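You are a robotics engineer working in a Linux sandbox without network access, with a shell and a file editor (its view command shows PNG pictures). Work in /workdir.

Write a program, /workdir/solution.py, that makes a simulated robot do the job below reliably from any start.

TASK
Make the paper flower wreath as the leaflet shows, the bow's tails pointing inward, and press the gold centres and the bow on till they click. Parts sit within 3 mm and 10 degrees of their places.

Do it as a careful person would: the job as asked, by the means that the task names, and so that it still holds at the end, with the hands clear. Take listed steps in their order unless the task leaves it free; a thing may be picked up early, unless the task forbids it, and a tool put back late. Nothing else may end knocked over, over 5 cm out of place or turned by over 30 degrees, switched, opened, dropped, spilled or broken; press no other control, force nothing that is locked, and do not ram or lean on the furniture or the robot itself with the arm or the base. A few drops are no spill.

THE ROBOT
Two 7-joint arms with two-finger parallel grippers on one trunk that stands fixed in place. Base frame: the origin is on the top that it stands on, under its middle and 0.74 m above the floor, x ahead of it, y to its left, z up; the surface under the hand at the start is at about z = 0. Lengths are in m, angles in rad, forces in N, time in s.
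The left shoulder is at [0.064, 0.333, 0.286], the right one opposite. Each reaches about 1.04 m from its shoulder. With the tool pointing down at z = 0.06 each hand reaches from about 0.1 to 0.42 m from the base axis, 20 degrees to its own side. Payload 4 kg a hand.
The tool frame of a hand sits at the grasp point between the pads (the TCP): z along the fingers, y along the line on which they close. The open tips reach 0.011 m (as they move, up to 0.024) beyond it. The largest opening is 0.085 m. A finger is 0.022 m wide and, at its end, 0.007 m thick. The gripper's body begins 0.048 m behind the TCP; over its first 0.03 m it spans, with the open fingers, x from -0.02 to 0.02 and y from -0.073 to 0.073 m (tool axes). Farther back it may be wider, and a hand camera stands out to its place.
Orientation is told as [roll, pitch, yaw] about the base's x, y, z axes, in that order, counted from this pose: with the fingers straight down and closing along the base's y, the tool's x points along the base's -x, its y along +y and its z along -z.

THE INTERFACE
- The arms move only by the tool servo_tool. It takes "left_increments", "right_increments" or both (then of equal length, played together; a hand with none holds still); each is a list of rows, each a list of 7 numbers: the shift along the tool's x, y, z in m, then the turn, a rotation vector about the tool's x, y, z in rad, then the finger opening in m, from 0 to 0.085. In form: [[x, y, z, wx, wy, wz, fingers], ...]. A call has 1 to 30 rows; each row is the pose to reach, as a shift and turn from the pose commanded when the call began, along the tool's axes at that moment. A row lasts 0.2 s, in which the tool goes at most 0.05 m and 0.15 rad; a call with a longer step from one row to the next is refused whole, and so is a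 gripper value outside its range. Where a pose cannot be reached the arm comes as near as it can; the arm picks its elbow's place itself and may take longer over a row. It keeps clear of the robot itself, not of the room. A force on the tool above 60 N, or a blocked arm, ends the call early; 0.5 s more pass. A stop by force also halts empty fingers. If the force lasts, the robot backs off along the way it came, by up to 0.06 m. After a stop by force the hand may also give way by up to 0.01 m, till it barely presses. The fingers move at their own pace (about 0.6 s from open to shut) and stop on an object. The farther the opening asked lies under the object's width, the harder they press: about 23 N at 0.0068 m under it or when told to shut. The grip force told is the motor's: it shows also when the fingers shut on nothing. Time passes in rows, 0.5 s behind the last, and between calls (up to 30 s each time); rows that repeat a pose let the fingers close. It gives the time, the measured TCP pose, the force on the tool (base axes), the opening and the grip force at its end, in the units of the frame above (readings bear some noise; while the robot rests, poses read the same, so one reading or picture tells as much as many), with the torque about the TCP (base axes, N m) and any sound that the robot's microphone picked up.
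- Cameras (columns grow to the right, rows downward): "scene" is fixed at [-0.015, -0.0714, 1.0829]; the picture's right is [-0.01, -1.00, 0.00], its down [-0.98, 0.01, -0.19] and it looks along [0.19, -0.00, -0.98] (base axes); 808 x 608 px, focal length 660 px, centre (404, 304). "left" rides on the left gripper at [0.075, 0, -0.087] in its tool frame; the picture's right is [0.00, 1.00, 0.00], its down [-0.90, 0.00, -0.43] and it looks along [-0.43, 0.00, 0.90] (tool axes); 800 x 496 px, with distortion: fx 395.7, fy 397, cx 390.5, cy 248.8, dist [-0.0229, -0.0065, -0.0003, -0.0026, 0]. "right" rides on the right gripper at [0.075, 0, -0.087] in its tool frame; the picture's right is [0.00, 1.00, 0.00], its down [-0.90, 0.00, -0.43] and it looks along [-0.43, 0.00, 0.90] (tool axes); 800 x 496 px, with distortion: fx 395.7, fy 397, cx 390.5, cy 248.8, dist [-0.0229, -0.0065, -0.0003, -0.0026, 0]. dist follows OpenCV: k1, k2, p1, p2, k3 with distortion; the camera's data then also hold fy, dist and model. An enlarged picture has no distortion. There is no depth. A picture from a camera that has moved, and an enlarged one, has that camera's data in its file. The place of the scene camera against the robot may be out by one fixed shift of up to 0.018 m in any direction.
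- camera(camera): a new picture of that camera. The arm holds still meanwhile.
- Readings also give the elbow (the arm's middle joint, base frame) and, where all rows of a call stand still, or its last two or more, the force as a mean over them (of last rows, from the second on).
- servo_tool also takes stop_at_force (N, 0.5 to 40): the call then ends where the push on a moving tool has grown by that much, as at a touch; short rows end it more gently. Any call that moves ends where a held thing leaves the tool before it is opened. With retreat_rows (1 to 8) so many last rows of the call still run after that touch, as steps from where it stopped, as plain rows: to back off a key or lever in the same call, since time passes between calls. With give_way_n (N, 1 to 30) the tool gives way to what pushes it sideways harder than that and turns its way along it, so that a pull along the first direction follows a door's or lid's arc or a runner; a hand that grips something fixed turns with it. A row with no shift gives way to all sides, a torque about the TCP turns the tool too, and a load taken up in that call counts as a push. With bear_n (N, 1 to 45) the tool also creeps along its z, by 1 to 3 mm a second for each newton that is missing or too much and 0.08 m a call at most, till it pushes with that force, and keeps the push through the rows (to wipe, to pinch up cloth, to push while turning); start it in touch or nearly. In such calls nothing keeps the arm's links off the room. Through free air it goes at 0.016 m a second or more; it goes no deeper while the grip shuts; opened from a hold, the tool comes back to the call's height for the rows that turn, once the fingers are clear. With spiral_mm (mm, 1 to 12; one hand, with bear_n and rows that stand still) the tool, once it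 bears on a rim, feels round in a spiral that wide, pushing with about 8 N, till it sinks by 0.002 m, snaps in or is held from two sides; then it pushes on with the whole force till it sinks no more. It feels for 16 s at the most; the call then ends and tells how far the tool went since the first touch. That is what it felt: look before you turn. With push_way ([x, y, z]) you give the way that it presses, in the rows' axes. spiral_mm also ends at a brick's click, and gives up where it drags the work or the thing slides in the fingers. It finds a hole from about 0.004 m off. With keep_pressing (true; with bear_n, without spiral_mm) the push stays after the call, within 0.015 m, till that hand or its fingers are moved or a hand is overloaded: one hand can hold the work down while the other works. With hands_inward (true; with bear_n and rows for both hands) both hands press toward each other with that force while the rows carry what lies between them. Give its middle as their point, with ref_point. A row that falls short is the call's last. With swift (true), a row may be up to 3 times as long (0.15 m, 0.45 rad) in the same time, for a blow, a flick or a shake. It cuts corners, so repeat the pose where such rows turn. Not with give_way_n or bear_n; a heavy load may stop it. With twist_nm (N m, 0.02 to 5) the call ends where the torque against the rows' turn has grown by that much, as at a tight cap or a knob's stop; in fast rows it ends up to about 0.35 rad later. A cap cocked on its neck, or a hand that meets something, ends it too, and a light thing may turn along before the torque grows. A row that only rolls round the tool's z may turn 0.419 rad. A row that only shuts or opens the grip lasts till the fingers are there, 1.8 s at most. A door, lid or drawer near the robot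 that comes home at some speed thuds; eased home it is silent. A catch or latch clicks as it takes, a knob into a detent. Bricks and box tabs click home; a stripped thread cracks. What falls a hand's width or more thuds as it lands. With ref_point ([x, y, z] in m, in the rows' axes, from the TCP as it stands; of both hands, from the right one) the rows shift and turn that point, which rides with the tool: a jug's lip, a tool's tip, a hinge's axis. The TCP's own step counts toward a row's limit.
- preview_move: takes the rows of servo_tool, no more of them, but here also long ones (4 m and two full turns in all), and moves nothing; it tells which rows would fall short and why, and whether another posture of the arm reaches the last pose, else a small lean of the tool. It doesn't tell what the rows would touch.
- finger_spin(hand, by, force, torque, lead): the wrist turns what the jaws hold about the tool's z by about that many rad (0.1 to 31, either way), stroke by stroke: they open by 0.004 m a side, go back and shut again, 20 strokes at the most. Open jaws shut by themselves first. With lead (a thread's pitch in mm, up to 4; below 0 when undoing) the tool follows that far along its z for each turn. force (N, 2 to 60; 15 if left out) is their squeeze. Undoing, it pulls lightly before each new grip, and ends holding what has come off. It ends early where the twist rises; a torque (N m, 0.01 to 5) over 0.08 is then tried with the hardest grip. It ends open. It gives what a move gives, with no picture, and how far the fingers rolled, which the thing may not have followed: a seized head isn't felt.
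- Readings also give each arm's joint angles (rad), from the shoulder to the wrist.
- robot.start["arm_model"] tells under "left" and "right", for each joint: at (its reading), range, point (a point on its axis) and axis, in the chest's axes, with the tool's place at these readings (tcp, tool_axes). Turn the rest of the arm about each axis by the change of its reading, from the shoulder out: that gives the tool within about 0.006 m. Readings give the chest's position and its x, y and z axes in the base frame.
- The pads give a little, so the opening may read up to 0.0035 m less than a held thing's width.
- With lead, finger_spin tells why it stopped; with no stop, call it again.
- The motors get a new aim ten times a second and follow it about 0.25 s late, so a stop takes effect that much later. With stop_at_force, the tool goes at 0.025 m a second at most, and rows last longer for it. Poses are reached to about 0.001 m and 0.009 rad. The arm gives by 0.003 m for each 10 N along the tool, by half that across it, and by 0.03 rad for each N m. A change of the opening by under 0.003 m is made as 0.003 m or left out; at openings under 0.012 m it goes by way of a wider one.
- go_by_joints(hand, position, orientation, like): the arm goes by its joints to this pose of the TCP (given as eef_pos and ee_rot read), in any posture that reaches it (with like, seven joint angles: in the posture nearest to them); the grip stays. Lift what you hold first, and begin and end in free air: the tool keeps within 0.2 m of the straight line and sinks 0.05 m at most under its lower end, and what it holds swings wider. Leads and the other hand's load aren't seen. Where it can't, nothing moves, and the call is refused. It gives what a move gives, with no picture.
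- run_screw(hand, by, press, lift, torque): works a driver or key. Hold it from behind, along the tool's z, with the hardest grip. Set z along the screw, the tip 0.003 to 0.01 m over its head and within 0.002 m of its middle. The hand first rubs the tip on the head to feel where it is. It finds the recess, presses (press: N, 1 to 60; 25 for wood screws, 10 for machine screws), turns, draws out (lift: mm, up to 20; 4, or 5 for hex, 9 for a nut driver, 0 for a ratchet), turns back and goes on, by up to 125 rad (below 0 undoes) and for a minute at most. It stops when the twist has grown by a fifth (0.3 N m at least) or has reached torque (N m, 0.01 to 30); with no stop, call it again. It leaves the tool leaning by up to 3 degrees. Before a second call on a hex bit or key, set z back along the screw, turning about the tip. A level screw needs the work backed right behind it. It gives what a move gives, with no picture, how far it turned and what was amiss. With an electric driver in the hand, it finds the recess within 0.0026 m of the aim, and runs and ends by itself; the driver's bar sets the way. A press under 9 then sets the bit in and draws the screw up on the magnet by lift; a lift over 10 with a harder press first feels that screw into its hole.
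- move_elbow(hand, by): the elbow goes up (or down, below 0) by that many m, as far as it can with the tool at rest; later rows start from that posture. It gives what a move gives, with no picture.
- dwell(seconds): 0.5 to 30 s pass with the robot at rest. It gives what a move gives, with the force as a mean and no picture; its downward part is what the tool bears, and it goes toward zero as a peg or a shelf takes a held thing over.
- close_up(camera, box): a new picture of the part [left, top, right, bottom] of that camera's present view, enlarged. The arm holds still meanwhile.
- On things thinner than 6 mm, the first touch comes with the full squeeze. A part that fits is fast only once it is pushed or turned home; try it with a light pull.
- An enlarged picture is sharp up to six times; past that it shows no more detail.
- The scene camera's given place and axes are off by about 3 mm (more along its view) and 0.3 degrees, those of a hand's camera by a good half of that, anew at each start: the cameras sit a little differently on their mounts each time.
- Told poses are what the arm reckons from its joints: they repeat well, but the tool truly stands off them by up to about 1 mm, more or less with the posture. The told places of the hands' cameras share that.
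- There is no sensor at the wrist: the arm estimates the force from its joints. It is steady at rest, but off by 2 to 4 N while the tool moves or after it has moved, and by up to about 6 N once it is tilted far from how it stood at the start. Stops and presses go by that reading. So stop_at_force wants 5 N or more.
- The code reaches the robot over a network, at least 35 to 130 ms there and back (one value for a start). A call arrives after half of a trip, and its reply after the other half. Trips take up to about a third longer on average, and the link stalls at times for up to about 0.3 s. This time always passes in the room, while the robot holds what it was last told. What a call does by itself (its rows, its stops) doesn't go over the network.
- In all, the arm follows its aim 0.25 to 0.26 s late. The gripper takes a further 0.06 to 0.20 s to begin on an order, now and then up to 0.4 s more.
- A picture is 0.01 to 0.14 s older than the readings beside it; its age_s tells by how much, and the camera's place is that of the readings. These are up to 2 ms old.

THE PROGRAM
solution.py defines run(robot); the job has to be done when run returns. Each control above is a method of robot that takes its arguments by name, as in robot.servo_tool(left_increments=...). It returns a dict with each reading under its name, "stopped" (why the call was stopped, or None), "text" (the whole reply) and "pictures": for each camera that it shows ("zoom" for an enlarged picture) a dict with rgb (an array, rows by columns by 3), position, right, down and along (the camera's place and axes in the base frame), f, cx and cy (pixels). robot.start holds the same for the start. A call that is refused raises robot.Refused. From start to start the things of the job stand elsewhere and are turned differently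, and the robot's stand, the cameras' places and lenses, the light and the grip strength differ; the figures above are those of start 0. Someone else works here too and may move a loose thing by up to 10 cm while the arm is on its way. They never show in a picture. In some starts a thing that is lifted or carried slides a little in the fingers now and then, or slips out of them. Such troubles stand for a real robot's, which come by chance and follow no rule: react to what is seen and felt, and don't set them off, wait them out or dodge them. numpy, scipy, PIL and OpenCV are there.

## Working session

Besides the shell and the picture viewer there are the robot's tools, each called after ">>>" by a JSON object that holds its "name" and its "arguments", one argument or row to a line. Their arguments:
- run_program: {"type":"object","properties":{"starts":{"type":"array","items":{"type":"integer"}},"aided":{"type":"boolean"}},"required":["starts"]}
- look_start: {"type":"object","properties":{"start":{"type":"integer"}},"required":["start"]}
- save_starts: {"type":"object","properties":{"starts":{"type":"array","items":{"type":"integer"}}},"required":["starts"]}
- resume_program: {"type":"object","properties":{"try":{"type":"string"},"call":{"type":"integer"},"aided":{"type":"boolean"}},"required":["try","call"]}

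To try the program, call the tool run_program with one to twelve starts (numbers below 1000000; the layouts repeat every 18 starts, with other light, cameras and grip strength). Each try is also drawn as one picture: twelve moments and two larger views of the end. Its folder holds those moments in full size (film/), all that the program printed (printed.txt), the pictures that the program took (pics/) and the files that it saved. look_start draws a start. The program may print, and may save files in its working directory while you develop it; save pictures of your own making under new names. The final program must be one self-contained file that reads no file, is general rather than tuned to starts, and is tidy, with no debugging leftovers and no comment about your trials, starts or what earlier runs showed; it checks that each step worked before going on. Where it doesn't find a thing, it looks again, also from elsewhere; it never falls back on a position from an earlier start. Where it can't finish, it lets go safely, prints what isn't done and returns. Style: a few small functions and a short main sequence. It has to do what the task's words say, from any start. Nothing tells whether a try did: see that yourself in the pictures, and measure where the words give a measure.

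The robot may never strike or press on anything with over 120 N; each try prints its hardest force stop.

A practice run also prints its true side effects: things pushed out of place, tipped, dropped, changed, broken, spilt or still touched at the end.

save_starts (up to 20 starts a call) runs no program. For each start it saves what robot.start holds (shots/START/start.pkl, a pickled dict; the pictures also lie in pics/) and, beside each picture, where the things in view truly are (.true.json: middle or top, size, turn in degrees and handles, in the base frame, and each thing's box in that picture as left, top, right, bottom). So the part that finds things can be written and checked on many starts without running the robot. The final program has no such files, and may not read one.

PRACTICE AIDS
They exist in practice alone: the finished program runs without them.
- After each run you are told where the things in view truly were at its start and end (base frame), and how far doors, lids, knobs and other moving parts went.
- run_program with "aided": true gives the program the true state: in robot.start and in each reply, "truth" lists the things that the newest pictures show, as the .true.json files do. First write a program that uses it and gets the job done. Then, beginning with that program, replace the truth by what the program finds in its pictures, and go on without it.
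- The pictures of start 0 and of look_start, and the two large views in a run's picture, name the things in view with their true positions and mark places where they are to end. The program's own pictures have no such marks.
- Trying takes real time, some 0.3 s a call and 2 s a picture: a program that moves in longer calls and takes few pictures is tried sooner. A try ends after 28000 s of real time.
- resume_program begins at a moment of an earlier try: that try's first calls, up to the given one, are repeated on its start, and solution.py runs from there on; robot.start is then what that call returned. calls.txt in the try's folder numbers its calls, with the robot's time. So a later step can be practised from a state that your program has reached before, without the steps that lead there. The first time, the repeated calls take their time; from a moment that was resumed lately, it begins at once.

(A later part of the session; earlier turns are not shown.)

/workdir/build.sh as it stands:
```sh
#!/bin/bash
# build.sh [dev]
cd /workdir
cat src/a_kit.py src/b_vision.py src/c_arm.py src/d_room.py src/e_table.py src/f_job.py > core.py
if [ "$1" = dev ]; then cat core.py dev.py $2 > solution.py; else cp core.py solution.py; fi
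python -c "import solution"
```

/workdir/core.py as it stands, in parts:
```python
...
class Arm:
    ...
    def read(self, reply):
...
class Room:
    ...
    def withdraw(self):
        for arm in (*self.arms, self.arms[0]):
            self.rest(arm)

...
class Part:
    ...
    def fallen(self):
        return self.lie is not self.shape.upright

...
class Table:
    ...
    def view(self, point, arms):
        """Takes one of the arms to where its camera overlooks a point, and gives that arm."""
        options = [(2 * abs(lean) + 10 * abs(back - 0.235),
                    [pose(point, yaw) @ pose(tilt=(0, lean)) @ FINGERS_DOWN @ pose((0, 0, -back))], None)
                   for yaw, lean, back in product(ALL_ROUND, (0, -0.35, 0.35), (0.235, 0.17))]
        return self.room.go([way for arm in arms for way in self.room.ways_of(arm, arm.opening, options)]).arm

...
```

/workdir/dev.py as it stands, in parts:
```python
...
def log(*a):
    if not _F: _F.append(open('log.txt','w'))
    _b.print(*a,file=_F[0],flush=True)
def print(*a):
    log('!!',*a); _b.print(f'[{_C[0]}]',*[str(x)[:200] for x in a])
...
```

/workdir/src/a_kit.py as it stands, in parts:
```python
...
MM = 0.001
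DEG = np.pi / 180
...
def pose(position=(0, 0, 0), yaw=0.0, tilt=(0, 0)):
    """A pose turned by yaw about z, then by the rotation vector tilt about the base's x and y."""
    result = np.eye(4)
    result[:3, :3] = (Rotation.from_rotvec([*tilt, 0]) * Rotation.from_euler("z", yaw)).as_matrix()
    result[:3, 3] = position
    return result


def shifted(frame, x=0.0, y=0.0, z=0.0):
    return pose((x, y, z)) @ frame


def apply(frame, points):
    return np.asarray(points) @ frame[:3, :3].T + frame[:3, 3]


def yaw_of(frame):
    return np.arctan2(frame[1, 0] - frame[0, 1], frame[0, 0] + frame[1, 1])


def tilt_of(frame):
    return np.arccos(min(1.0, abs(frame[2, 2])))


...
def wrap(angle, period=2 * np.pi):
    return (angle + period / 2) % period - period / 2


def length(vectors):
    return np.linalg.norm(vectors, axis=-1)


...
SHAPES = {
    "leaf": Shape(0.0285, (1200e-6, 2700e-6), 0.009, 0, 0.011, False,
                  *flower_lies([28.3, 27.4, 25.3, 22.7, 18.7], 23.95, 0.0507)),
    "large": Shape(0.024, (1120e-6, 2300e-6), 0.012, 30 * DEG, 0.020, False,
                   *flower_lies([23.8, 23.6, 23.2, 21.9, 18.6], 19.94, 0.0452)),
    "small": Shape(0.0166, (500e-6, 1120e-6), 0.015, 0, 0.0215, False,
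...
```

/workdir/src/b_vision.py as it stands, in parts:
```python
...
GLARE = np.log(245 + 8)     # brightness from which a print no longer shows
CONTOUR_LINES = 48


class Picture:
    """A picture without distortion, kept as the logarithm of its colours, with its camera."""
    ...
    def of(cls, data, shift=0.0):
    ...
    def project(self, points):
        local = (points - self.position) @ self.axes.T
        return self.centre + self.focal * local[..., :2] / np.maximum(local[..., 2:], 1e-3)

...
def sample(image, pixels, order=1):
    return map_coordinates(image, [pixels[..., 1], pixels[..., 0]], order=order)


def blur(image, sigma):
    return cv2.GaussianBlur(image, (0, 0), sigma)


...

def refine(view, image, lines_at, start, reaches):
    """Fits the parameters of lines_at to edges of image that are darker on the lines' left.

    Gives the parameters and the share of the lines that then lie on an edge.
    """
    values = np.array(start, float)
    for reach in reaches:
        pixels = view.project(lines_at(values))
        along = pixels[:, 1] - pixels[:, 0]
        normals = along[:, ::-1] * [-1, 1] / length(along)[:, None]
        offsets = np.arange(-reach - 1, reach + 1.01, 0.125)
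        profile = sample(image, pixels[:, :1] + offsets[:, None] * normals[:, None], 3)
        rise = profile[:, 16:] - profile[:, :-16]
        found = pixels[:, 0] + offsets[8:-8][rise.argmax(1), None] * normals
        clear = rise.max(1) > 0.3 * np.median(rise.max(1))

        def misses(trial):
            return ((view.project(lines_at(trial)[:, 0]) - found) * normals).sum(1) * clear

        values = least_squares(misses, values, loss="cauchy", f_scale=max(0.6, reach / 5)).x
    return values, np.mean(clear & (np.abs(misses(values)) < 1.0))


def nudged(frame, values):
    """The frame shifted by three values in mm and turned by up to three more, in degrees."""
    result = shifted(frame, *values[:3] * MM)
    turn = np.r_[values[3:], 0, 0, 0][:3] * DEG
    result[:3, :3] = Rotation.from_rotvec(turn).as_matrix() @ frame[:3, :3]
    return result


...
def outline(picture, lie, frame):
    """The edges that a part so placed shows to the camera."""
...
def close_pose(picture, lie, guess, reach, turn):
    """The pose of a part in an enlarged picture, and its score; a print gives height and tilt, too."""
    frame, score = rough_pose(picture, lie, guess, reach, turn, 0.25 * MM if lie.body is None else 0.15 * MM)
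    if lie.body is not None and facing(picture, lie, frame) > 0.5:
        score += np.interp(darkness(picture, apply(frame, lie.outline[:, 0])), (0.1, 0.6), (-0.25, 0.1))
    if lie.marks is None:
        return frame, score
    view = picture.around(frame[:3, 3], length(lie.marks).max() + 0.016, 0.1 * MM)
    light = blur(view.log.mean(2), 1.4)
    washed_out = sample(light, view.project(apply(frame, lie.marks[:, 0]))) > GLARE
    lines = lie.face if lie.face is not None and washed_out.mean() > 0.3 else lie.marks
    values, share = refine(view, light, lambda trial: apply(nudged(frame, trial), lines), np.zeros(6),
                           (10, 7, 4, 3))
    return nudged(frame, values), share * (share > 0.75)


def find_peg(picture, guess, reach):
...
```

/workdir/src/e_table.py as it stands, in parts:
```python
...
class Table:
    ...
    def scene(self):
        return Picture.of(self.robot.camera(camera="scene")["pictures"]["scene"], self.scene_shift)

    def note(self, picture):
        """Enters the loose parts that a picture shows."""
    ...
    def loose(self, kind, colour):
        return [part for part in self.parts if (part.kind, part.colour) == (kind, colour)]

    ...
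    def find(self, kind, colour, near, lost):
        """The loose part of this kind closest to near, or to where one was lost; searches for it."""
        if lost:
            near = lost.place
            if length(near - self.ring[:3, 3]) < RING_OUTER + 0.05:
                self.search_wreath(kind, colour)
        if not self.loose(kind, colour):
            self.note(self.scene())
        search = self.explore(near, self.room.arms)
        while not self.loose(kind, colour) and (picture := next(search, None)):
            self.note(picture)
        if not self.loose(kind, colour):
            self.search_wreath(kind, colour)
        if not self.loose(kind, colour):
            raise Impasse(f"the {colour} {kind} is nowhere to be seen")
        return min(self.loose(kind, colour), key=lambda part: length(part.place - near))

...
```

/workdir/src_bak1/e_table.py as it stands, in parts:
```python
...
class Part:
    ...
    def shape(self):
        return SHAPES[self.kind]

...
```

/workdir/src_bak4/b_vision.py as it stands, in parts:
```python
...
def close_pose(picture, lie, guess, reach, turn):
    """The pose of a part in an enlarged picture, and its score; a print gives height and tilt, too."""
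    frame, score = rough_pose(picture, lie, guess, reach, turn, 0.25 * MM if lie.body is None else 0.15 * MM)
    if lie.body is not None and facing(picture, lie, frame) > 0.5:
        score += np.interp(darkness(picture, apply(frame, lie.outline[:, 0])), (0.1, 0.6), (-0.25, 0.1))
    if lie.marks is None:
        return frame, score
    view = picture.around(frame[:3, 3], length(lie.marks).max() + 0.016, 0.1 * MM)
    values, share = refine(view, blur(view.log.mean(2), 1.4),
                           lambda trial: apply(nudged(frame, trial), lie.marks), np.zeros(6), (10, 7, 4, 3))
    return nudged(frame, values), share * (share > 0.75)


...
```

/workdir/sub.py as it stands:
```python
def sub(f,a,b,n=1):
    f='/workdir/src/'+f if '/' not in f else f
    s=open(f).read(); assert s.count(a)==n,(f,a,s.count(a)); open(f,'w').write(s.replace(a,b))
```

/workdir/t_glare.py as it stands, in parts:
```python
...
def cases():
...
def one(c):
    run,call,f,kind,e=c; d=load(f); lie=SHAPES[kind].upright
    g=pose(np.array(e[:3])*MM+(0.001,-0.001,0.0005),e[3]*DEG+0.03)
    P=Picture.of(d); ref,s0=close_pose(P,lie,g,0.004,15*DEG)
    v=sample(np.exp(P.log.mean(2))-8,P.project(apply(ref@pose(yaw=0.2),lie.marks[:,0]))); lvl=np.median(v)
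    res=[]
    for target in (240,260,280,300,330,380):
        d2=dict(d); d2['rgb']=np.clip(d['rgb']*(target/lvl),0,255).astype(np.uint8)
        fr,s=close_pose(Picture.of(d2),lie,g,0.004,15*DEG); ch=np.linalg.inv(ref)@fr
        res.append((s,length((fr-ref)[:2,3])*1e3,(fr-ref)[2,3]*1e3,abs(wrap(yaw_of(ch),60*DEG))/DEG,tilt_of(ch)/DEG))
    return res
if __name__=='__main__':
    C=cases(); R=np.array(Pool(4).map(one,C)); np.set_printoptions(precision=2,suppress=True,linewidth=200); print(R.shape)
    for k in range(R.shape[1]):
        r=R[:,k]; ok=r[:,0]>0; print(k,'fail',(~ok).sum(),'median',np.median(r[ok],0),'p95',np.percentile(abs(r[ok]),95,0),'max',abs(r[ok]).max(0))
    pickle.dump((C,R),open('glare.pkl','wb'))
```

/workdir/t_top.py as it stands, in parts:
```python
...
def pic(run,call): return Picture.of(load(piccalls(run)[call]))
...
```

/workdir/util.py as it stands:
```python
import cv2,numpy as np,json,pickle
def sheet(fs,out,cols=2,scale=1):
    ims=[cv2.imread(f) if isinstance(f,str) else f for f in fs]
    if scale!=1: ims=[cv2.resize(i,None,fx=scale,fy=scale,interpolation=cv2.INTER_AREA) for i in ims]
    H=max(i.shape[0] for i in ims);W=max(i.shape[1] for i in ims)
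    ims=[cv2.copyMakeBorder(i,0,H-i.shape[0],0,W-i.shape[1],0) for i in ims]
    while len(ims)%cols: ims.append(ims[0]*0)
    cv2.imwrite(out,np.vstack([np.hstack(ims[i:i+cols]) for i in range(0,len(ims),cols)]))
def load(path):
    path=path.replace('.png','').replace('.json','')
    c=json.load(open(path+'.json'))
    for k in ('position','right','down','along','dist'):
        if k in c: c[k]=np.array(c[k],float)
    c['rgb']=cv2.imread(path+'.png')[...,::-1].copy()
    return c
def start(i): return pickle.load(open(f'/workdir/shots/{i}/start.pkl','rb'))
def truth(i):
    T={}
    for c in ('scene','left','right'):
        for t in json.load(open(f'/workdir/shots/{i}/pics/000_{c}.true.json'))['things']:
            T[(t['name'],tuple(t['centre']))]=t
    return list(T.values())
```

View /workdir/v/a.png

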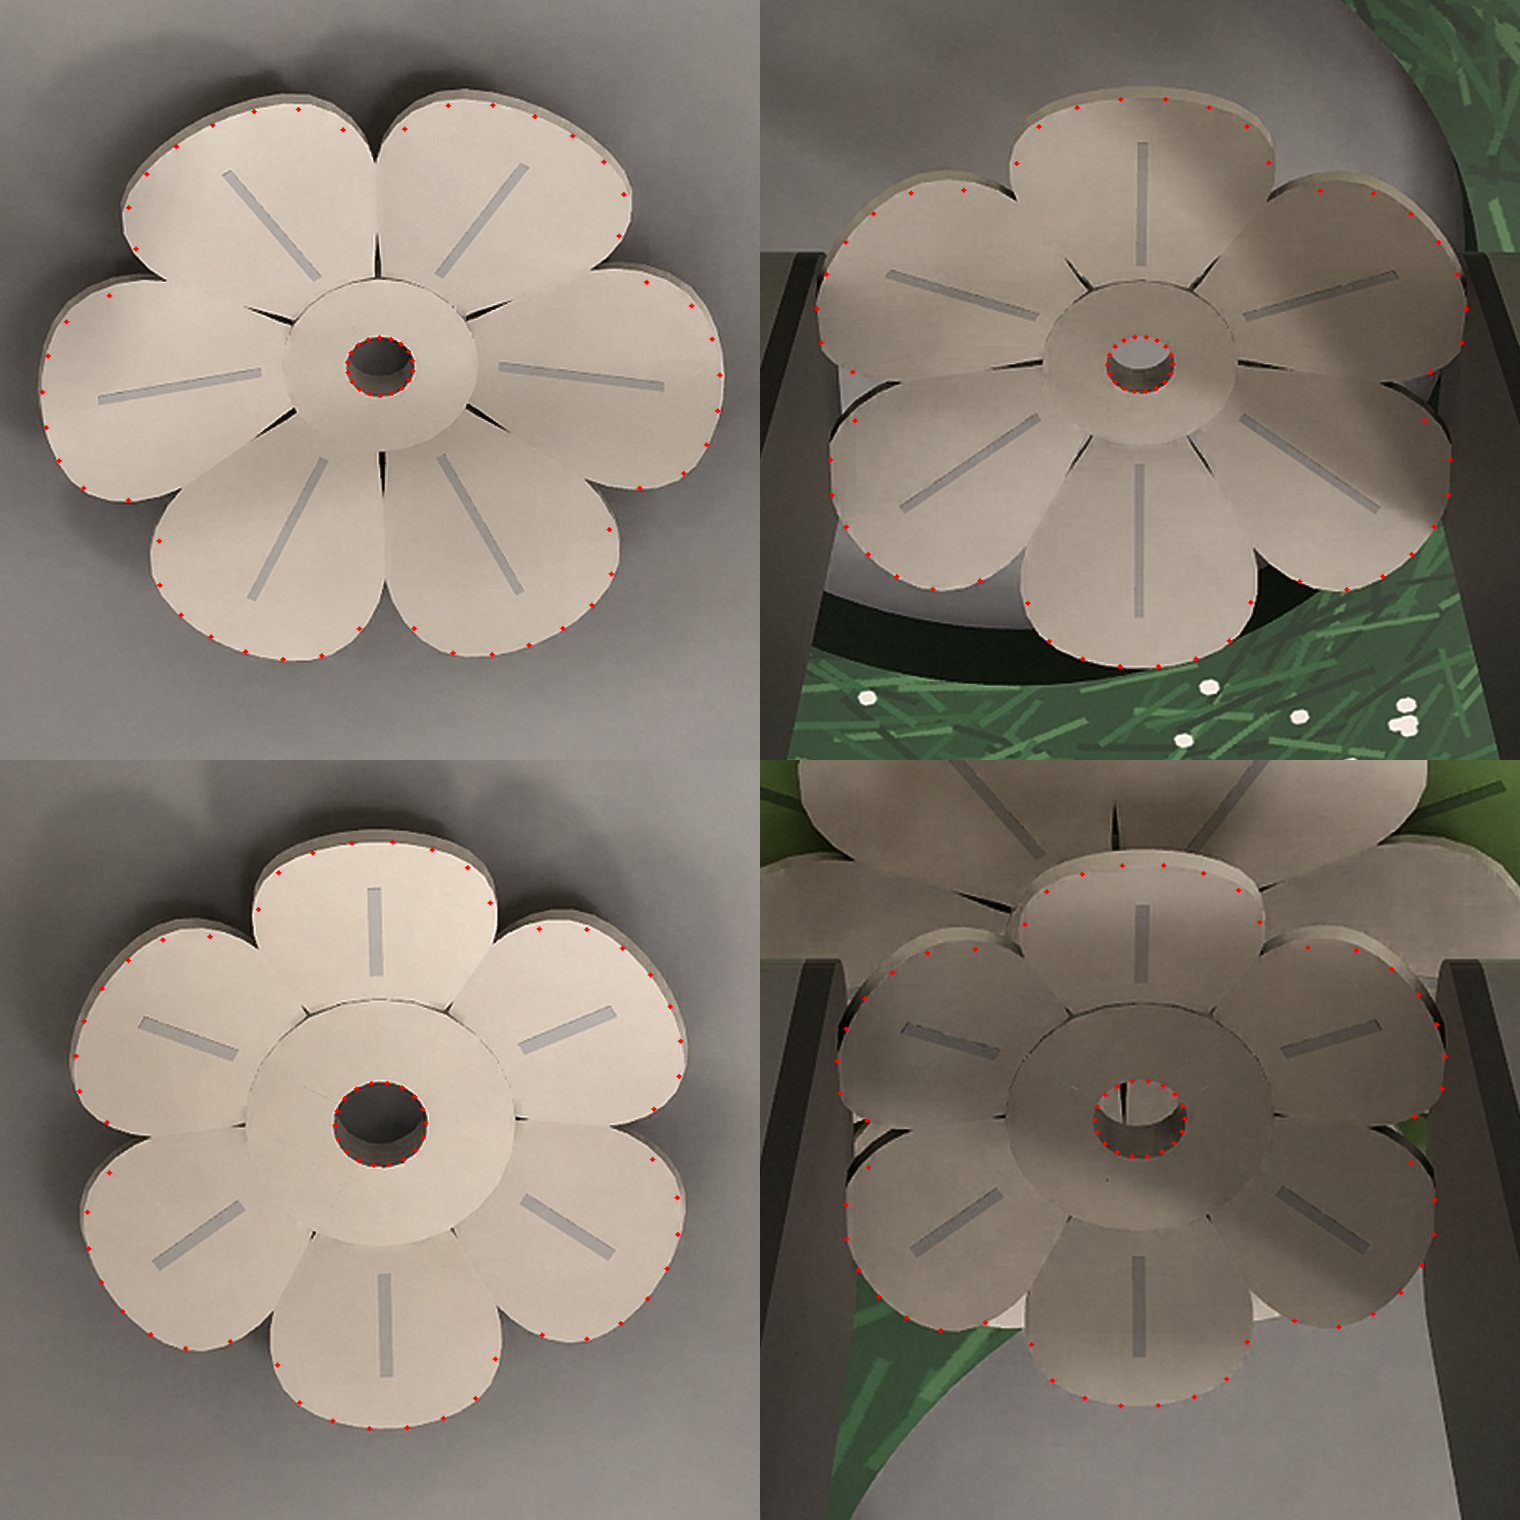

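```bash
cd /workdir && python - <<'E'
from sub import sub
sub('b_vision.py','''    washed_out = sample(light, view.project(apply(frame, lie.marks[:, 0]))) > GLARE
    lines = lie.face if lie.face is not None and washed_out.mean() > 0.3 else lie.marks
    values, share = refine(view, light, lambda trial: apply(nudged(frame, trial), lines), np.zeros(6),
                           (10, 7, 4, 3))
    return nudged(frame, values), share * (share > 0.75)
''','''

    def fit(lines, reaches, tolerance):
        values, share = refine(view, light, lambda trial: apply(nudged(frame, trial), lines), np.zeros(6),
                               reaches, tolerance)
        return nudged(frame, values), share * (share > 0.75)

    fitted, score = fit(lie.marks, (10, 7, 4, 3), 1)
    washed_out = sample(light, view.project(apply(frame, lie.marks[:, 0]))) > GLARE
    if score or lie.face is None or washed_out.mean() < 0.1:
        return fitted, score
    return fit(np.concatenate([lie.marks[~washed_out], lie.face]), (12, 9, 7), 4)
'''[1:])
sub('b_vision.py','def refine(view, image, lines_at, start, reaches):','def refine(view, image, lines_at, start, reaches, tolerance=1):')
sub('b_vision.py','(np.abs(misses(values)) < 1.0))','(np.abs(misses(values)) < tolerance))')
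E
./build.sh; sed -i 's/C=cases(); R=/C=cases()[::2]; R=/; s/Pool(4)/Pool(2)/' t_glare.py; time python t_glare.py
```

```text
(91, 6, 5)
0 fail 1 median [ 1.    0.02 -0.01  0.01  0.05] p95 [1.   0.06 0.11 0.03 0.23] max [1.   0.35 0.43 0.08 0.65]
1 fail 5 median [ 0.92  0.03 -0.01  0.01  0.1 ] p95 [1.   0.14 0.22 0.08 0.4 ] max [1.   0.62 1.3  0.32 4.58]
2 fail 31 median [0.82 0.06 0.05 0.03 0.21] p95 [0.99 1.04 2.45 0.35 3.83] max [1.   1.21 2.95 0.56 4.72]
3 fail 56 median [0.8  0.75 1.64 0.1  1.63] p95 [0.94 1.29 2.47 0.65 3.93] max [1.   1.31 2.99 0.91 4.86]
4 fail 60 median [0.89 1.11 2.03 0.13 2.1 ] p95 [0.98 1.39 2.55 0.61 3.3 ] max [1.   1.54 2.89 0.73 4.15]
5 fail 73 median [0.83 1.2  2.27 0.15 1.61] p95 [1.   1.47 2.76 0.38 3.44] max [1.   1.64 2.87 0.48 4.1 ]
real	0m59.221s
user	1m49.369s
sys	0m3.483s
```

```bash
cd /workdir && cp src_bak4/a_kit.py src_bak4/b_vision.py src/ && python - <<'E'
from sub import sub
sub('b_vision.py','''    values, share = refine(view, blur(view.log.mean(2), 1.4),
                           lambda trial: apply(nudged(frame, trial), lie.marks), np.zeros(6), (10, 7, 4, 3))
    return nudged(frame, values), share * (share > 0.75)
''','''    light = blur(view.log.mean(2), 1.4)
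    values, share = refine(view, light, lambda trial: apply(nudged(frame, trial), lie.marks), np.zeros(6),
                           (10, 7, 4, 3))
    if share > 0.75:
        return nudged(frame, values), share
    washed_out = np.mean(sample(light, view.project(apply(frame, lie.marks[:, 0]))) > GLARE)
    return frame, score / (1 - 0.3 * washed_out) if washed_out > 0.1 else 0     # the outline has to do
''')
sub('b_vision.py','''CONTOUR_LINES = 48
''','''GLARE = np.log(245 + 8)     # brightness at which a print no longer shows
CONTOUR_LINES = 48
''')
E
./build.sh; python - <<'E'
import re
s=open('/workdir/t_glare.py').read()
s=s.replace("res.append((s,","fs=close_pose(Picture.of(d2),SHAPES[kind].fallen[0],g,0.004,15*DEG)[1]\n        res.append((s,").replace("tilt_of(ch)/DEG))","tilt_of(ch)/DEG,s-fs))").replace("ok=r[:,0]>0;","ok=r[:,0]>0.55;").replace("'max',abs(r[ok]).max(0))","'max',abs(r[ok]).max(0),'fallen wins',(r[ok,5]<-0.04).sum())").replace("(0.001,-0.001,0.0005)","(0.001,-0.001,0)")
open('/workdir/t_glare.py','w').write(s)
E
time python t_glare.py
```

```text
(91, 6, 6)
0 fail 2 median [1.   0.01 0.   0.   0.05 0.58] p95 [1.   0.06 0.11 0.04 0.19 0.74] max [1.   2.49 4.11 1.77 0.7  0.78] fallen wins 0
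1 fail 7 median [ 0.92  0.02 -0.    0.01  0.09  0.54] p95 [1.   0.27 0.55 1.44 0.36 0.71] max [1.   3.44 4.11 1.77 1.34 0.75] fallen wins 0
2 fail 18 median [0.81 0.09 0.02 0.05 0.15 0.43] p95 [0.98 2.37 3.45 1.76 0.5  0.61] max [1.   3.43 4.11 1.77 1.34 0.71] fallen wins 0
3 fail 38 median [0.75 0.82 0.82 1.31 0.19 0.35] p95 [0.88 2.66 4.39 1.75 0.46 0.53] max [1.   3.76 4.83 1.76 0.86 0.61] fallen wins 0
4 fail 56 median [0.73 1.08 1.67 1.28 0.14 0.32] p95 [0.8  2.52 4.29 1.71 0.4  0.39] max [0.84 2.96 4.8  1.73 0.73 0.4 ] fallen wins 0
5 fail 65 median [0.67 1.37 2.15 1.28 0.12 0.27] p95 [0.75 2.58 4.56 1.69 0.37 0.36] max [0.76 2.96 4.8  1.73 0.41 0.37] fallen wins 0
real	1m9.812s
user	1m51.513s
sys	0m4.603s
```

```bash
cd /workdir && cat > t_glare3.py <<'E'
from t_glare import *
def level(c):
    run,call,f,kind,e=c; d=load(f); lie=SHAPES[kind].upright
    P=Picture.of(d); ref,s0=close_pose(P,lie,pose(np.array(e[:3])*MM,e[3]*DEG),0.004,15*DEG)
    return d,ref,np.median(sample(np.exp(P.log.mean(2))-8,P.project(apply(ref@pose(yaw=0.2),lie.marks[:,0]))))
def group(cs):
    out=[]; l0=None
    for c in cs:
        d,ref,l=level(c); kind=c[3]; lie=SHAPES[kind].upright
        where=0 if c[4][2]<3 else 2 if abs(c[4][2]-SHAPES[kind].seat*1e3)<1.2 else 1
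        if l0 is None or where==0: l0=l
        g=shifted(ref,0.001,-0.001)@pose(yaw=0.03); res=[]
        for target in (260,290,320,360):
            d2=dict(d); d2['rgb']=np.clip(d['rgb']*(target/l0),0,255).astype(np.uint8); P=Picture.of(d2)
            fr,s=close_pose(P,lie,g,0.004,15*DEG); ch=np.linalg.inv(ref)@fr
            fs=close_pose(P,SHAPES[kind].fallen[0],g,0.004,15*DEG)[1] if where==0 else 0
            res.append((s,length((fr-ref)[:2,3])*1e3,(fr-ref)[2,3]*1e3,abs(wrap(yaw_of(ch),60*DEG))/DEG,s-fs,where))
        out.append(res)
    return out
if __name__=='__main__':
    C=cases(); G={}
    for c in C: G.setdefault((c[0],c[3]),[]).append(c)
    R=np.array(sum(Pool(2).map(group,list(G.values())),[])); np.set_printoptions(precision=2,suppress=True,linewidth=200)
    for w in range(3):
      for k in range(R.shape[1]):
        r=R[:,k]; r=r[r[:,5]==w]; ok=r[:,0]>0.55; print(['table','hand','peg'][w],k,'fail',(~ok).sum(),'of',len(r),'zero',(r[:,0]==0).sum(),'median',np.median(r[ok],0)[:5],'max',abs(r[ok]).max(0)[1:4],'fallen wins',(r[ok,4]<-0.04).sum())
    pickle.dump((sum(G.values(),[]),R),open('glare.pkl','wb'))
E
time python t_glare3.py
python - <<'E'
from t_top import *
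P=pic('032_start49',106)
for l in open('runs/032_start49/log.txt').read().split('  106 close_up')[1].split('\n')[:5]: print(l)
E
```

```text
table 0 fail 0 of 45 zero 0 median [1.   0.02 0.01 0.01 0.57] max [0.24 0.13 1.72] fallen wins 0
table 1 fail 0 of 45 zero 0 median [ 0.82  0.2  -0.    1.72  0.42] max [0.49 0.22 1.72] fallen wins 0
table 2 fail 0 of 45 zero 0 median [ 0.77  0.26 -0.    1.28  0.37] max [0.52 0.   1.72] fallen wins 0
table 3 fail 3 of 45 zero 0 median [ 0.69  0.31 -0.    1.28  0.3 ] max [0.54 0.   1.72] fallen wins 0
hand 0 fail 0 of 102 zero 0 median [ 1.    0.01 -0.    0.    1.  ] max [0.55 2.33 0.02] fallen wins 0
hand 1 fail 0 of 102 zero 0 median [ 1.    0.01 -0.    0.    1.  ] max [0.54 2.34 0.13] fallen wins 0
hand 2 fail 1 of 102 zero 0 median [0.99 0.01 0.   0.01 0.99] max [0.54 2.34 1.72] fallen wins 0
hand 3 fail 3 of 102 zero 0 median [0.89 0.03 0.01 0.01 0.89] max [0.56 2.32 1.72] fallen wins 0
peg 0 fail 2 of 34 zero 0 median [ 1.    0.02 -0.01  0.01  1.  ] max [0.49 0.16 1.72] fallen wins 0
peg 1 fail 4 of 34 zero 0 median [ 0.9   0.03 -0.    0.02  0.9 ] max [0.56 0.18 1.72] fallen wins 0
peg 2 fail 11 of 34 zero 0 median [ 0.78  0.05 -0.    0.06  0.78] max [0.55 0.15 1.72] fallen wins 0
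peg 3 fail 13 of 34 zero 0 median [0.75 0.2  0.   1.28 0.75] max [0.47 0.26 1.72] fallen wins 0
 {'camera': 'right', 'box': [284, 169, 507, 307]}
    rough (301.4,-359.9,0.0) yaw 24.0 tilt 0.0 -> (301.1,-360.4,0.0) yaw 24.0 tilt 0.0 0.51
    exact (301.0,-360.1,0.8) yaw 25.4 tilt 4.9 0.0
    rough (301.4,-359.9,0.0) yaw 24.0 tilt 0.0 -> (302.7,-358.1,0.0) yaw 27.0 tilt 0.0 0.36
!! Trouble with the white large: it is not where it was seen.
real	1m27.788s
user	2m22.557s
sys	0m3.708s
```

```bash
cd /workdir && python - <<'E'
from sub import sub
sub('b_vision.py','''    washed_out = np.mean(sample(light, view.project(apply(frame, lie.marks[:, 0]))) > GLARE)
    return frame, score / (1 - 0.3 * washed_out) if washed_out > 0.1 else 0     # the outline has to do
''','''    pixels = view.project(apply(frame, lie.outline[:, 0]))
    visible = np.mean(sample(cv2.erode(light, np.ones((7, 7))), pixels) < GLARE)
    return frame, score / max(visible, 0.2) if visible < 0.96 else 0    # in glare the outline has to do
''')
E
./build.sh; time python t_glare3.py; python - <<'E'
from t_glare3 import *
C,R=pickle.load(open('glare.pkl','rb'))
ims=[]
for c,r in zip(C,R):
    if r[0,5]==2 and c[3]=='small':
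        print(c[:2],r[:,0].round(2),r[:,1].round(1),r[:,3].round(1))
P=pic('032_start49',106); lie=SHAPES['large'].upright
print(close_pose(P,lie,pose((0.3014,-0.3599,0),24*DEG),0.004,np.pi)[1],close_pose(P,SHAPES['large'].fallen[0],pose((0.3014,-0.3599,0),24*DEG),0.004,np.pi)[1],close_pose(P,SHAPES['small'].upright,pose((0.3014,-0.3599,0),24*DEG),0.004,np.pi)[1])
E
```

```text
table 0 fail 0 of 45 zero 0 median [1.   0.02 0.01 0.01 0.57] max [0.24 0.13 1.72] fallen wins 0
table 1 fail 0 of 45 zero 0 median [ 0.81  0.2  -0.    1.72  0.41] max [0.49 0.22 1.72] fallen wins 0
table 2 fail 0 of 45 zero 0 median [ 0.84  0.26 -0.    1.28  0.44] max [0.52 0.   1.72] fallen wins 0
table 3 fail 0 of 45 zero 0 median [ 0.82  0.32 -0.    1.28  0.44] max [0.73 0.   1.72] fallen wins 0
hand 0 fail 0 of 102 zero 0 median [ 1.    0.01 -0.    0.    1.  ] max [0.55 2.33 0.02] fallen wins 0
hand 1 fail 0 of 102 zero 0 median [ 1.    0.01 -0.    0.    1.  ] max [0.54 2.34 0.13] fallen wins 0
hand 2 fail 0 of 102 zero 0 median [0.98 0.01 0.   0.01 0.98] max [0.54 2.34 1.72] fallen wins 0
hand 3 fail 0 of 102 zero 0 median [0.89 0.03 0.01 0.01 0.89] max [0.7  2.32 1.72] fallen wins 0
peg 0 fail 0 of 34 zero 0 median [ 0.99  0.02 -0.01  0.01  0.99] max [0.49 0.16 1.72] fallen wins 0
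peg 1 fail 0 of 34 zero 0 median [ 0.85  0.04 -0.    0.02  0.85] max [0.76 0.18 1.72] fallen wins 0
peg 2 fail 0 of 34 zero 0 median [ 0.77  0.24 -0.    1.28  0.77] max [0.76 0.15 1.72] fallen wins 0
peg 3 fail 1 of 34 zero 0 median [0.79 0.34 0.   1.28 0.79] max [0.83 0.26 1.72] fallen wins 0
('031_start36', 170) [1.   1.   0.93 0.68] [0.  0.  0.  0.5] [0.  0.  0.  1.7]
('031_start37', 212) [0.66 0.72 0.68 0.63] [0.5 0.8 0.8 0.8] [1.7 1.7 1.3 1.3]
('031_start38', 177) [0.86 0.72 0.75 0.67] [0.1 0.3 0.6 0.6] [0.  1.3 1.3 1.3]
('031_start39', 189) [1.   0.99 0.69 0.62] [0.  0.  0.4 0.4] [0.  0.  1.3 1.3]
('031_start40', 166) [0.85 0.67 0.65 0.59] [0.  0.3 0.3 0.6] [0.  1.7 1.7 1.7]
('031_start41', 158) [1.   1.   0.92 0.79] [0.  0.  0.  0.2] [0. 0. 0. 0.]
('031_start42', 189) [0.7  0.7  0.73 0.68] [0.3 0.5 0.5 0.8] [1.3 1.3 1.3 1.7]
('031_start43', 176) [0.82 0.72 0.71 0.64] [0.  0.3 0.5 0.5] [0.  1.3 1.3 1.3]
('031_start44', 187) [0.92 0.71 0.66 0.67] [0.  0.6 0.6 0.6] [0.  1.3 1.3 1.3]
('031_start45', 157) [1.   1.   1.   0.86] [0.  0.  0.  0.1] [0. 0. 0. 0.]
('031_start46', 215) [1.   0.96 0.69 0.64] [0.  0.1 0.3 0.5] [0.  0.  1.7 1.3]
('031_start47', 201) [0.68 0.73 0.68 0.68] [0.4 0.4 0.7 0.7] [1.7 1.3 1.3 1.3]
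('032_start48', 192) [0.94 0.68 0.66 0.6 ] [0.  0.3 0.3 0.6] [0.  1.7 1.7 1.3]
('032_start50', 187) [0.69 0.62 0.58 0.55] [0.4 0.4 0.4 0.7] [1.3 1.3 1.3 1.3]
('032_start51', 180) [1.   0.76 0.74 0.67] [0.  0.1 0.3 0.6] [0.  0.1 1.3 1.3]
('032_start52', 171) [0.67 0.67 0.66 0.64] [0.3 0.6 0.6 0.6] [1.7 1.7 1.7 1.3]
('032_start53', 184) [0.99 0.82 0.66 0.59] [0.  0.  0.5 0.5] [0.  0.  1.7 1.3]
0.8259936653526412 0.3738089560630076 0.4836458083285211
real	1m39.145s
user	2m21.404s
sys	0m3.964s
```

```bash
cd /workdir && python - <<'E'
from sub import sub
sub('b_vision.py','max(visible, 0.2)','max(visible, 0.3)')
sub('e_table.py','''        if not self.loose(kind, colour):
            self.note(self.scene())
        search''','''        if not self.loose(kind, colour):
            self.room.withdraw()
            self.note(self.scene())
        search''')
E
./build.sh; python t_glare3.py | tail -4; ./build.sh dev
```

```text
peg 0 fail 0 of 34 zero 0 median [ 0.99  0.02 -0.01  0.01  0.99] max [0.49 0.16 1.72] fallen wins 0
peg 1 fail 0 of 34 zero 0 median [ 0.85  0.04 -0.    0.02  0.85] max [0.76 0.18 1.72] fallen wins 0
peg 2 fail 0 of 34 zero 0 median [ 0.77  0.24 -0.    1.28  0.77] max [0.76 0.15 1.72] fallen wins 0
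peg 3 fail 1 of 34 zero 0 median [0.79 0.34 0.   1.28 0.79] max [0.83 0.26 1.72] fallen wins 0
```

>>> {"name": "run_program", "arguments": {
  "starts": [49,151,152,116],
  "aided": true
}}

```text
start 49: the program ran to its end; ended at 544 s after 343 calls; force stops 0; side effects: none; picture: runs/037_start49/film.png
truly, at the start (base frame, m): wreath ring middle [0.27, -0.02, 0.012], turned -90.0 degrees; leaf rosette middle [0.24, 0.151, 0.005], turned -156.0 degrees; large white flower middle [0.301, -0.36, 0.004], turned -35.0 degrees; small white flower middle [0.425, 0.264, 0.003], turned -6.0 degrees; leaf rosette middle [0.246, -0.224, 0.005], turned -76.0 degrees; large red flower middle [0.341, -0.199, 0.004], turned 13.0 degrees; small red flower middle [0.096, 0.002, 0.003], turned -24.0 degrees; leaf rosette middle [0.037, 0.174, 0.005], turned -95.0 degrees; large blue flower middle [0.192, -0.304, 0.004], turned 5.0 degrees; small blue flower middle [0.407, 0.075, 0.003], turned -46.0 degrees; gold flower centre middle [0.329, 0.161, 0.006], turned 105.0 degrees; gold flower centre middle [0.306, 0.202, 0.006], turned 166.0 degrees; gold flower centre middle [0.46, -0.276, 0.006], turned 21.0 degrees; purple paper bow middle [0.141, -0.176, 0.006], turned -40.0 degrees; wreath leaflet middle [0.551, -0.02, 0.133], turned -90.0 degrees
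truly, at the end (base frame, m): wreath ring middle [0.271, -0.02, 0.012], turned -90.0 degrees; leaf rosette middle [0.247, 0.047, 0.014], turned -150.0 degrees; large white flower middle [0.247, 0.047, 0.016], turned 60.0 degrees; small white flower middle [0.247, 0.047, 0.018], turned -30.0 degrees; leaf rosette middle [0.2, -0.019, 0.014], turned -90.0 degrees; large red flower middle [0.2, -0.02, 0.016], turned 60.0 degrees; small red flower middle [0.2, -0.019, 0.018], turned -90.0 degrees; leaf rosette middle [0.246, -0.086, 0.014], turned -150.0 degrees; large blue flower middle [0.246, -0.086, 0.016], turned 61.0 degrees; small blue flower middle [0.246, -0.086, 0.018], turned -90.0 degrees; gold flower centre middle [0.247, 0.047, 0.025], turned 95.0 degrees; gold flower centre middle [0.2, -0.019, 0.025], turned 135.0 degrees; gold flower centre middle [0.246, -0.086, 0.025], turned 71.0 degrees; purple paper bow middle [0.333, -0.02, 0.015], turned -90.0 degrees
[218] Trouble with the blue small: the part left the fingers.
[342] The wreath is done.
VERDICT 13 [1. 1. 0.]

start 151: the program ran to its end; ended at 583 s after 369 calls; force stops 0; side effects: none; picture: runs/037_start151/film.png
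truly, at the start (base frame, m): wreath ring middle [0.31, -0.129, 0.012], turned -91.0 degrees; leaf rosette middle [0.124, -0.078, 0.005], turned 71.0 degrees; large white flower middle [0.444, -0.312, 0.004], turned 138.0 degrees; small white flower middle [0.334, 0.088, 0.003], turned 164.0 degrees; leaf rosette middle [0.138, -0.204, 0.005], turned 109.0 degrees; large red flower middle [0.296, 0.019, 0.004], turned -82.0 degrees; small red flower middle [0.225, -0.423, 0.003], turned -144.0 degrees; leaf rosette middle [0.105, 0.015, 0.005], turned 86.0 degrees; large blue flower middle [0.363, -0.306, 0.004], turned 58.0 degrees; small blue flower middle [0.235, 0.053, 0.003], turned 172.0 degrees; gold flower centre middle [0.376, 0.247, 0.006], turned -48.0 degrees; gold flower centre middle [0.104, 0.149, 0.006], turned -89.0 degrees; gold flower centre middle [0.495, -0.405, 0.006], turned 35.0 degrees; purple paper bow middle [0.404, -0.431, 0.006], turned -40.0 degrees; wreath leaflet middle [0.602, -0.141, 0.133], turned -91.0 degrees; blue snowflake t-shirt middle [0.376, -0.796, 0.024], its own corners (two of the hem, then the upper outer ends) [[0.353, -0.781, 0.002], [0.298, -0.754, 0.003], [0.314, -0.738, 0.004], [0.444, -0.819, 0.001]], the middle of its top edge [0.342, -0.681, 0.002], 26% lying open
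truly, at the end (base frame, m): wreath ring middle [0.31, -0.13, 0.012], turned -90.0 degrees; leaf rosette middle [0.286, -0.064, 0.014], turned 90.0 degrees; large white flower middle [0.286, -0.063, 0.016], turned -180.0 degrees; small white flower middle [0.287, -0.063, 0.018], turned 150.0 degrees; leaf rosette middle [0.239, -0.129, 0.014], turned 89.0 degrees; large red flower middle [0.239, -0.129, 0.016], turned -120.0 degrees; small red flower middle [0.239, -0.129, 0.018], turned -30.0 degrees; leaf rosette middle [0.285, -0.197, 0.014], turned 90.0 degrees; large blue flower middle [0.286, -0.196, 0.016], turned 120.0 degrees; small blue flower middle [0.285, -0.197, 0.018], turned 149.0 degrees; gold flower centre middle [0.285, -0.197, 0.025], turned -118.0 degrees; gold flower centre middle [0.286, -0.063, 0.025], turned -161.0 degrees; gold flower centre middle [0.239, -0.13, 0.025], turned 65.0 degrees; purple paper bow middle [0.372, -0.131, 0.015], turned -91.0 degrees
[16] Trouble with the green leaf: it is not where it was seen.
[39] Trouble with the green leaf: it is not where it was seen.
[62] Trouble with the green leaf: it is not where it was seen.
[100] Trouble with the white large: it is not where it was seen.
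[125] Trouble with the red large: it is not where it was seen.
[153] Trouble with the blue large: it is not where it was seen.
[176] Trouble with the white small: it is not where it was seen.
[235] Trouble with the blue small: it is not where it was seen.
[258] Trouble with the gold centre: it is not where it was seen.
[311] Trouble with the gold centre: it is not where it was seen.
[318] Trouble with the gold centre: it is not where it was seen.
[368] The wreath is done.
VERDICT 13 [1.3 1.  0. ]

start 152: the program ran to its end; ended at 575 s after 369 calls; force stops 0; side effects: none; picture: runs/037_start152/film.png
truly, at the start (base frame, m): wreath ring middle [0.33, -0.156, 0.012], turned -91.0 degrees; leaf rosette middle [0.484, 0.209, 0.005], turned -78.0 degrees; large white flower middle [0.214, -0.332, 0.004], turned -68.0 degrees; small white flower middle [0.367, 0.227, 0.003], turned -90.0 degrees; leaf rosette middle [0.123, -0.047, 0.005], turned 15.0 degrees; large red flower middle [0.437, 0.116, 0.004], turned 62.0 degrees; small red flower middle [0.141, -0.234, 0.003], turned 134.0 degrees; leaf rosette middle [0.297, 0.009, 0.005], turned -157.0 degrees; large blue flower middle [0.367, -0.445, 0.004], turned 63.0 degrees; small blue flower middle [0.317, 0.143, 0.003], turned -15.0 degrees; gold flower centre middle [0.379, 0.024, 0.006], turned 74.0 degrees; gold flower centre middle [0.148, 0.048, 0.006], turned -21.0 degrees; gold flower centre middle [0.209, -0.451, 0.006], turned -31.0 degrees; purple paper bow middle [0.075, -0.17, 0.006], turned -8.0 degrees; wreath leaflet middle [0.604, -0.141, 0.133], turned -90.0 degrees
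truly, at the end (base frame, m): wreath ring middle [0.331, -0.156, 0.012], turned -91.0 degrees; leaf rosette middle [0.305, -0.223, 0.014], turned -151.0 degrees; large white flower middle [0.308, -0.089, 0.016], turned -60.0 degrees; small white flower middle [0.308, -0.089, 0.018], turned -92.0 degrees; leaf rosette middle [0.26, -0.155, 0.014], turned 29.0 degrees; large red flower middle [0.259, -0.155, 0.016], turned 0.0 degrees; small red flower middle [0.26, -0.155, 0.018], turned 149.0 degrees; leaf rosette middle [0.307, -0.089, 0.014], turned -151.0 degrees; large blue flower middle [0.305, -0.222, 0.016], turned 120.0 degrees; small blue flower middle [0.305, -0.222, 0.018], turned -91.0 degrees; gold flower centre middle [0.308, -0.089, 0.025], turned 62.0 degrees; gold flower centre middle [0.26, -0.155, 0.025], turned -52.0 degrees; gold flower centre middle [0.305, -0.222, 0.025], turned 106.0 degrees; purple paper bow middle [0.393, -0.157, 0.015], turned -91.0 degrees
[80] Trouble with the white large: the fingers did not close on it.
[84] Trouble with the white large: it is not where it was seen.
[157] Trouble with the white small: the part left the fingers.
[299] Trouble with the gold centre: the part left the fingers.
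[368] The wreath is done.
VERDICT 13 [1. 1. 0.]

start 116: the program ran to its end; ended at 482 s after 318 calls; force stops 0; side effects: none; picture: runs/037_start116/film.png
truly, at the start (base frame, m): wreath ring middle [0.33, -0.156, 0.012], turned -91.0 degrees; leaf rosette middle [0.484, 0.209, 0.005], turned -78.0 degrees; large white flower middle [0.214, -0.332, 0.004], turned -68.0 degrees; small white flower middle [0.367, 0.227, 0.003], turned -90.0 degrees; leaf rosette middle [0.123, -0.047, 0.005], turned 15.0 degrees; large red flower middle [0.437, 0.116, 0.004], turned 62.0 degrees; small red flower middle [0.141, -0.234, 0.003], turned 134.0 degrees; leaf rosette middle [0.297, 0.009, 0.005], turned -157.0 degrees; large blue flower middle [0.367, -0.445, 0.004], turned 63.0 degrees; small blue flower middle [0.317, 0.143, 0.003], turned -15.0 degrees; gold flower centre middle [0.379, 0.024, 0.006], turned 74.0 degrees; gold flower centre middle [0.148, 0.048, 0.006], turned -21.0 degrees; gold flower centre middle [0.209, -0.451, 0.006], turned -31.0 degrees; purple paper bow middle [0.075, -0.17, 0.006], turned -8.0 degrees; wreath leaflet middle [0.604, -0.141, 0.133], turned -90.0 degrees
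truly, at the end (base frame, m): wreath ring middle [0.33, -0.155, 0.012], turned -91.0 degrees; leaf rosette middle [0.304, -0.221, 0.014], turned -152.0 degrees; large white flower middle [0.307, -0.088, 0.016], turned -1.0 degrees; small white flower middle [0.307, -0.088, 0.018], turned -152.0 degrees; leaf rosette middle [0.259, -0.154, 0.014], turned 28.0 degrees; large red flower middle [0.259, -0.154, 0.016], turned 0.0 degrees; small red flower middle [0.259, -0.154, 0.018], turned 148.0 degrees; leaf rosette middle [0.307, -0.088, 0.014], turned -152.0 degrees; large blue flower middle [0.304, -0.222, 0.016], turned 58.0 degrees; small blue flower middle [0.304, -0.222, 0.018], turned -92.0 degrees; gold flower centre middle [0.307, -0.088, 0.025], turned 62.0 degrees; gold flower centre middle [0.259, -0.154, 0.025], turned -53.0 degrees; gold flower centre middle [0.304, -0.222, 0.025], turned -21.0 degrees; purple paper bow middle [0.392, -0.157, 0.015], turned -92.0 degrees
[317] The wreath is done.
VERDICT 13 [0.9 1.  0. ]
```

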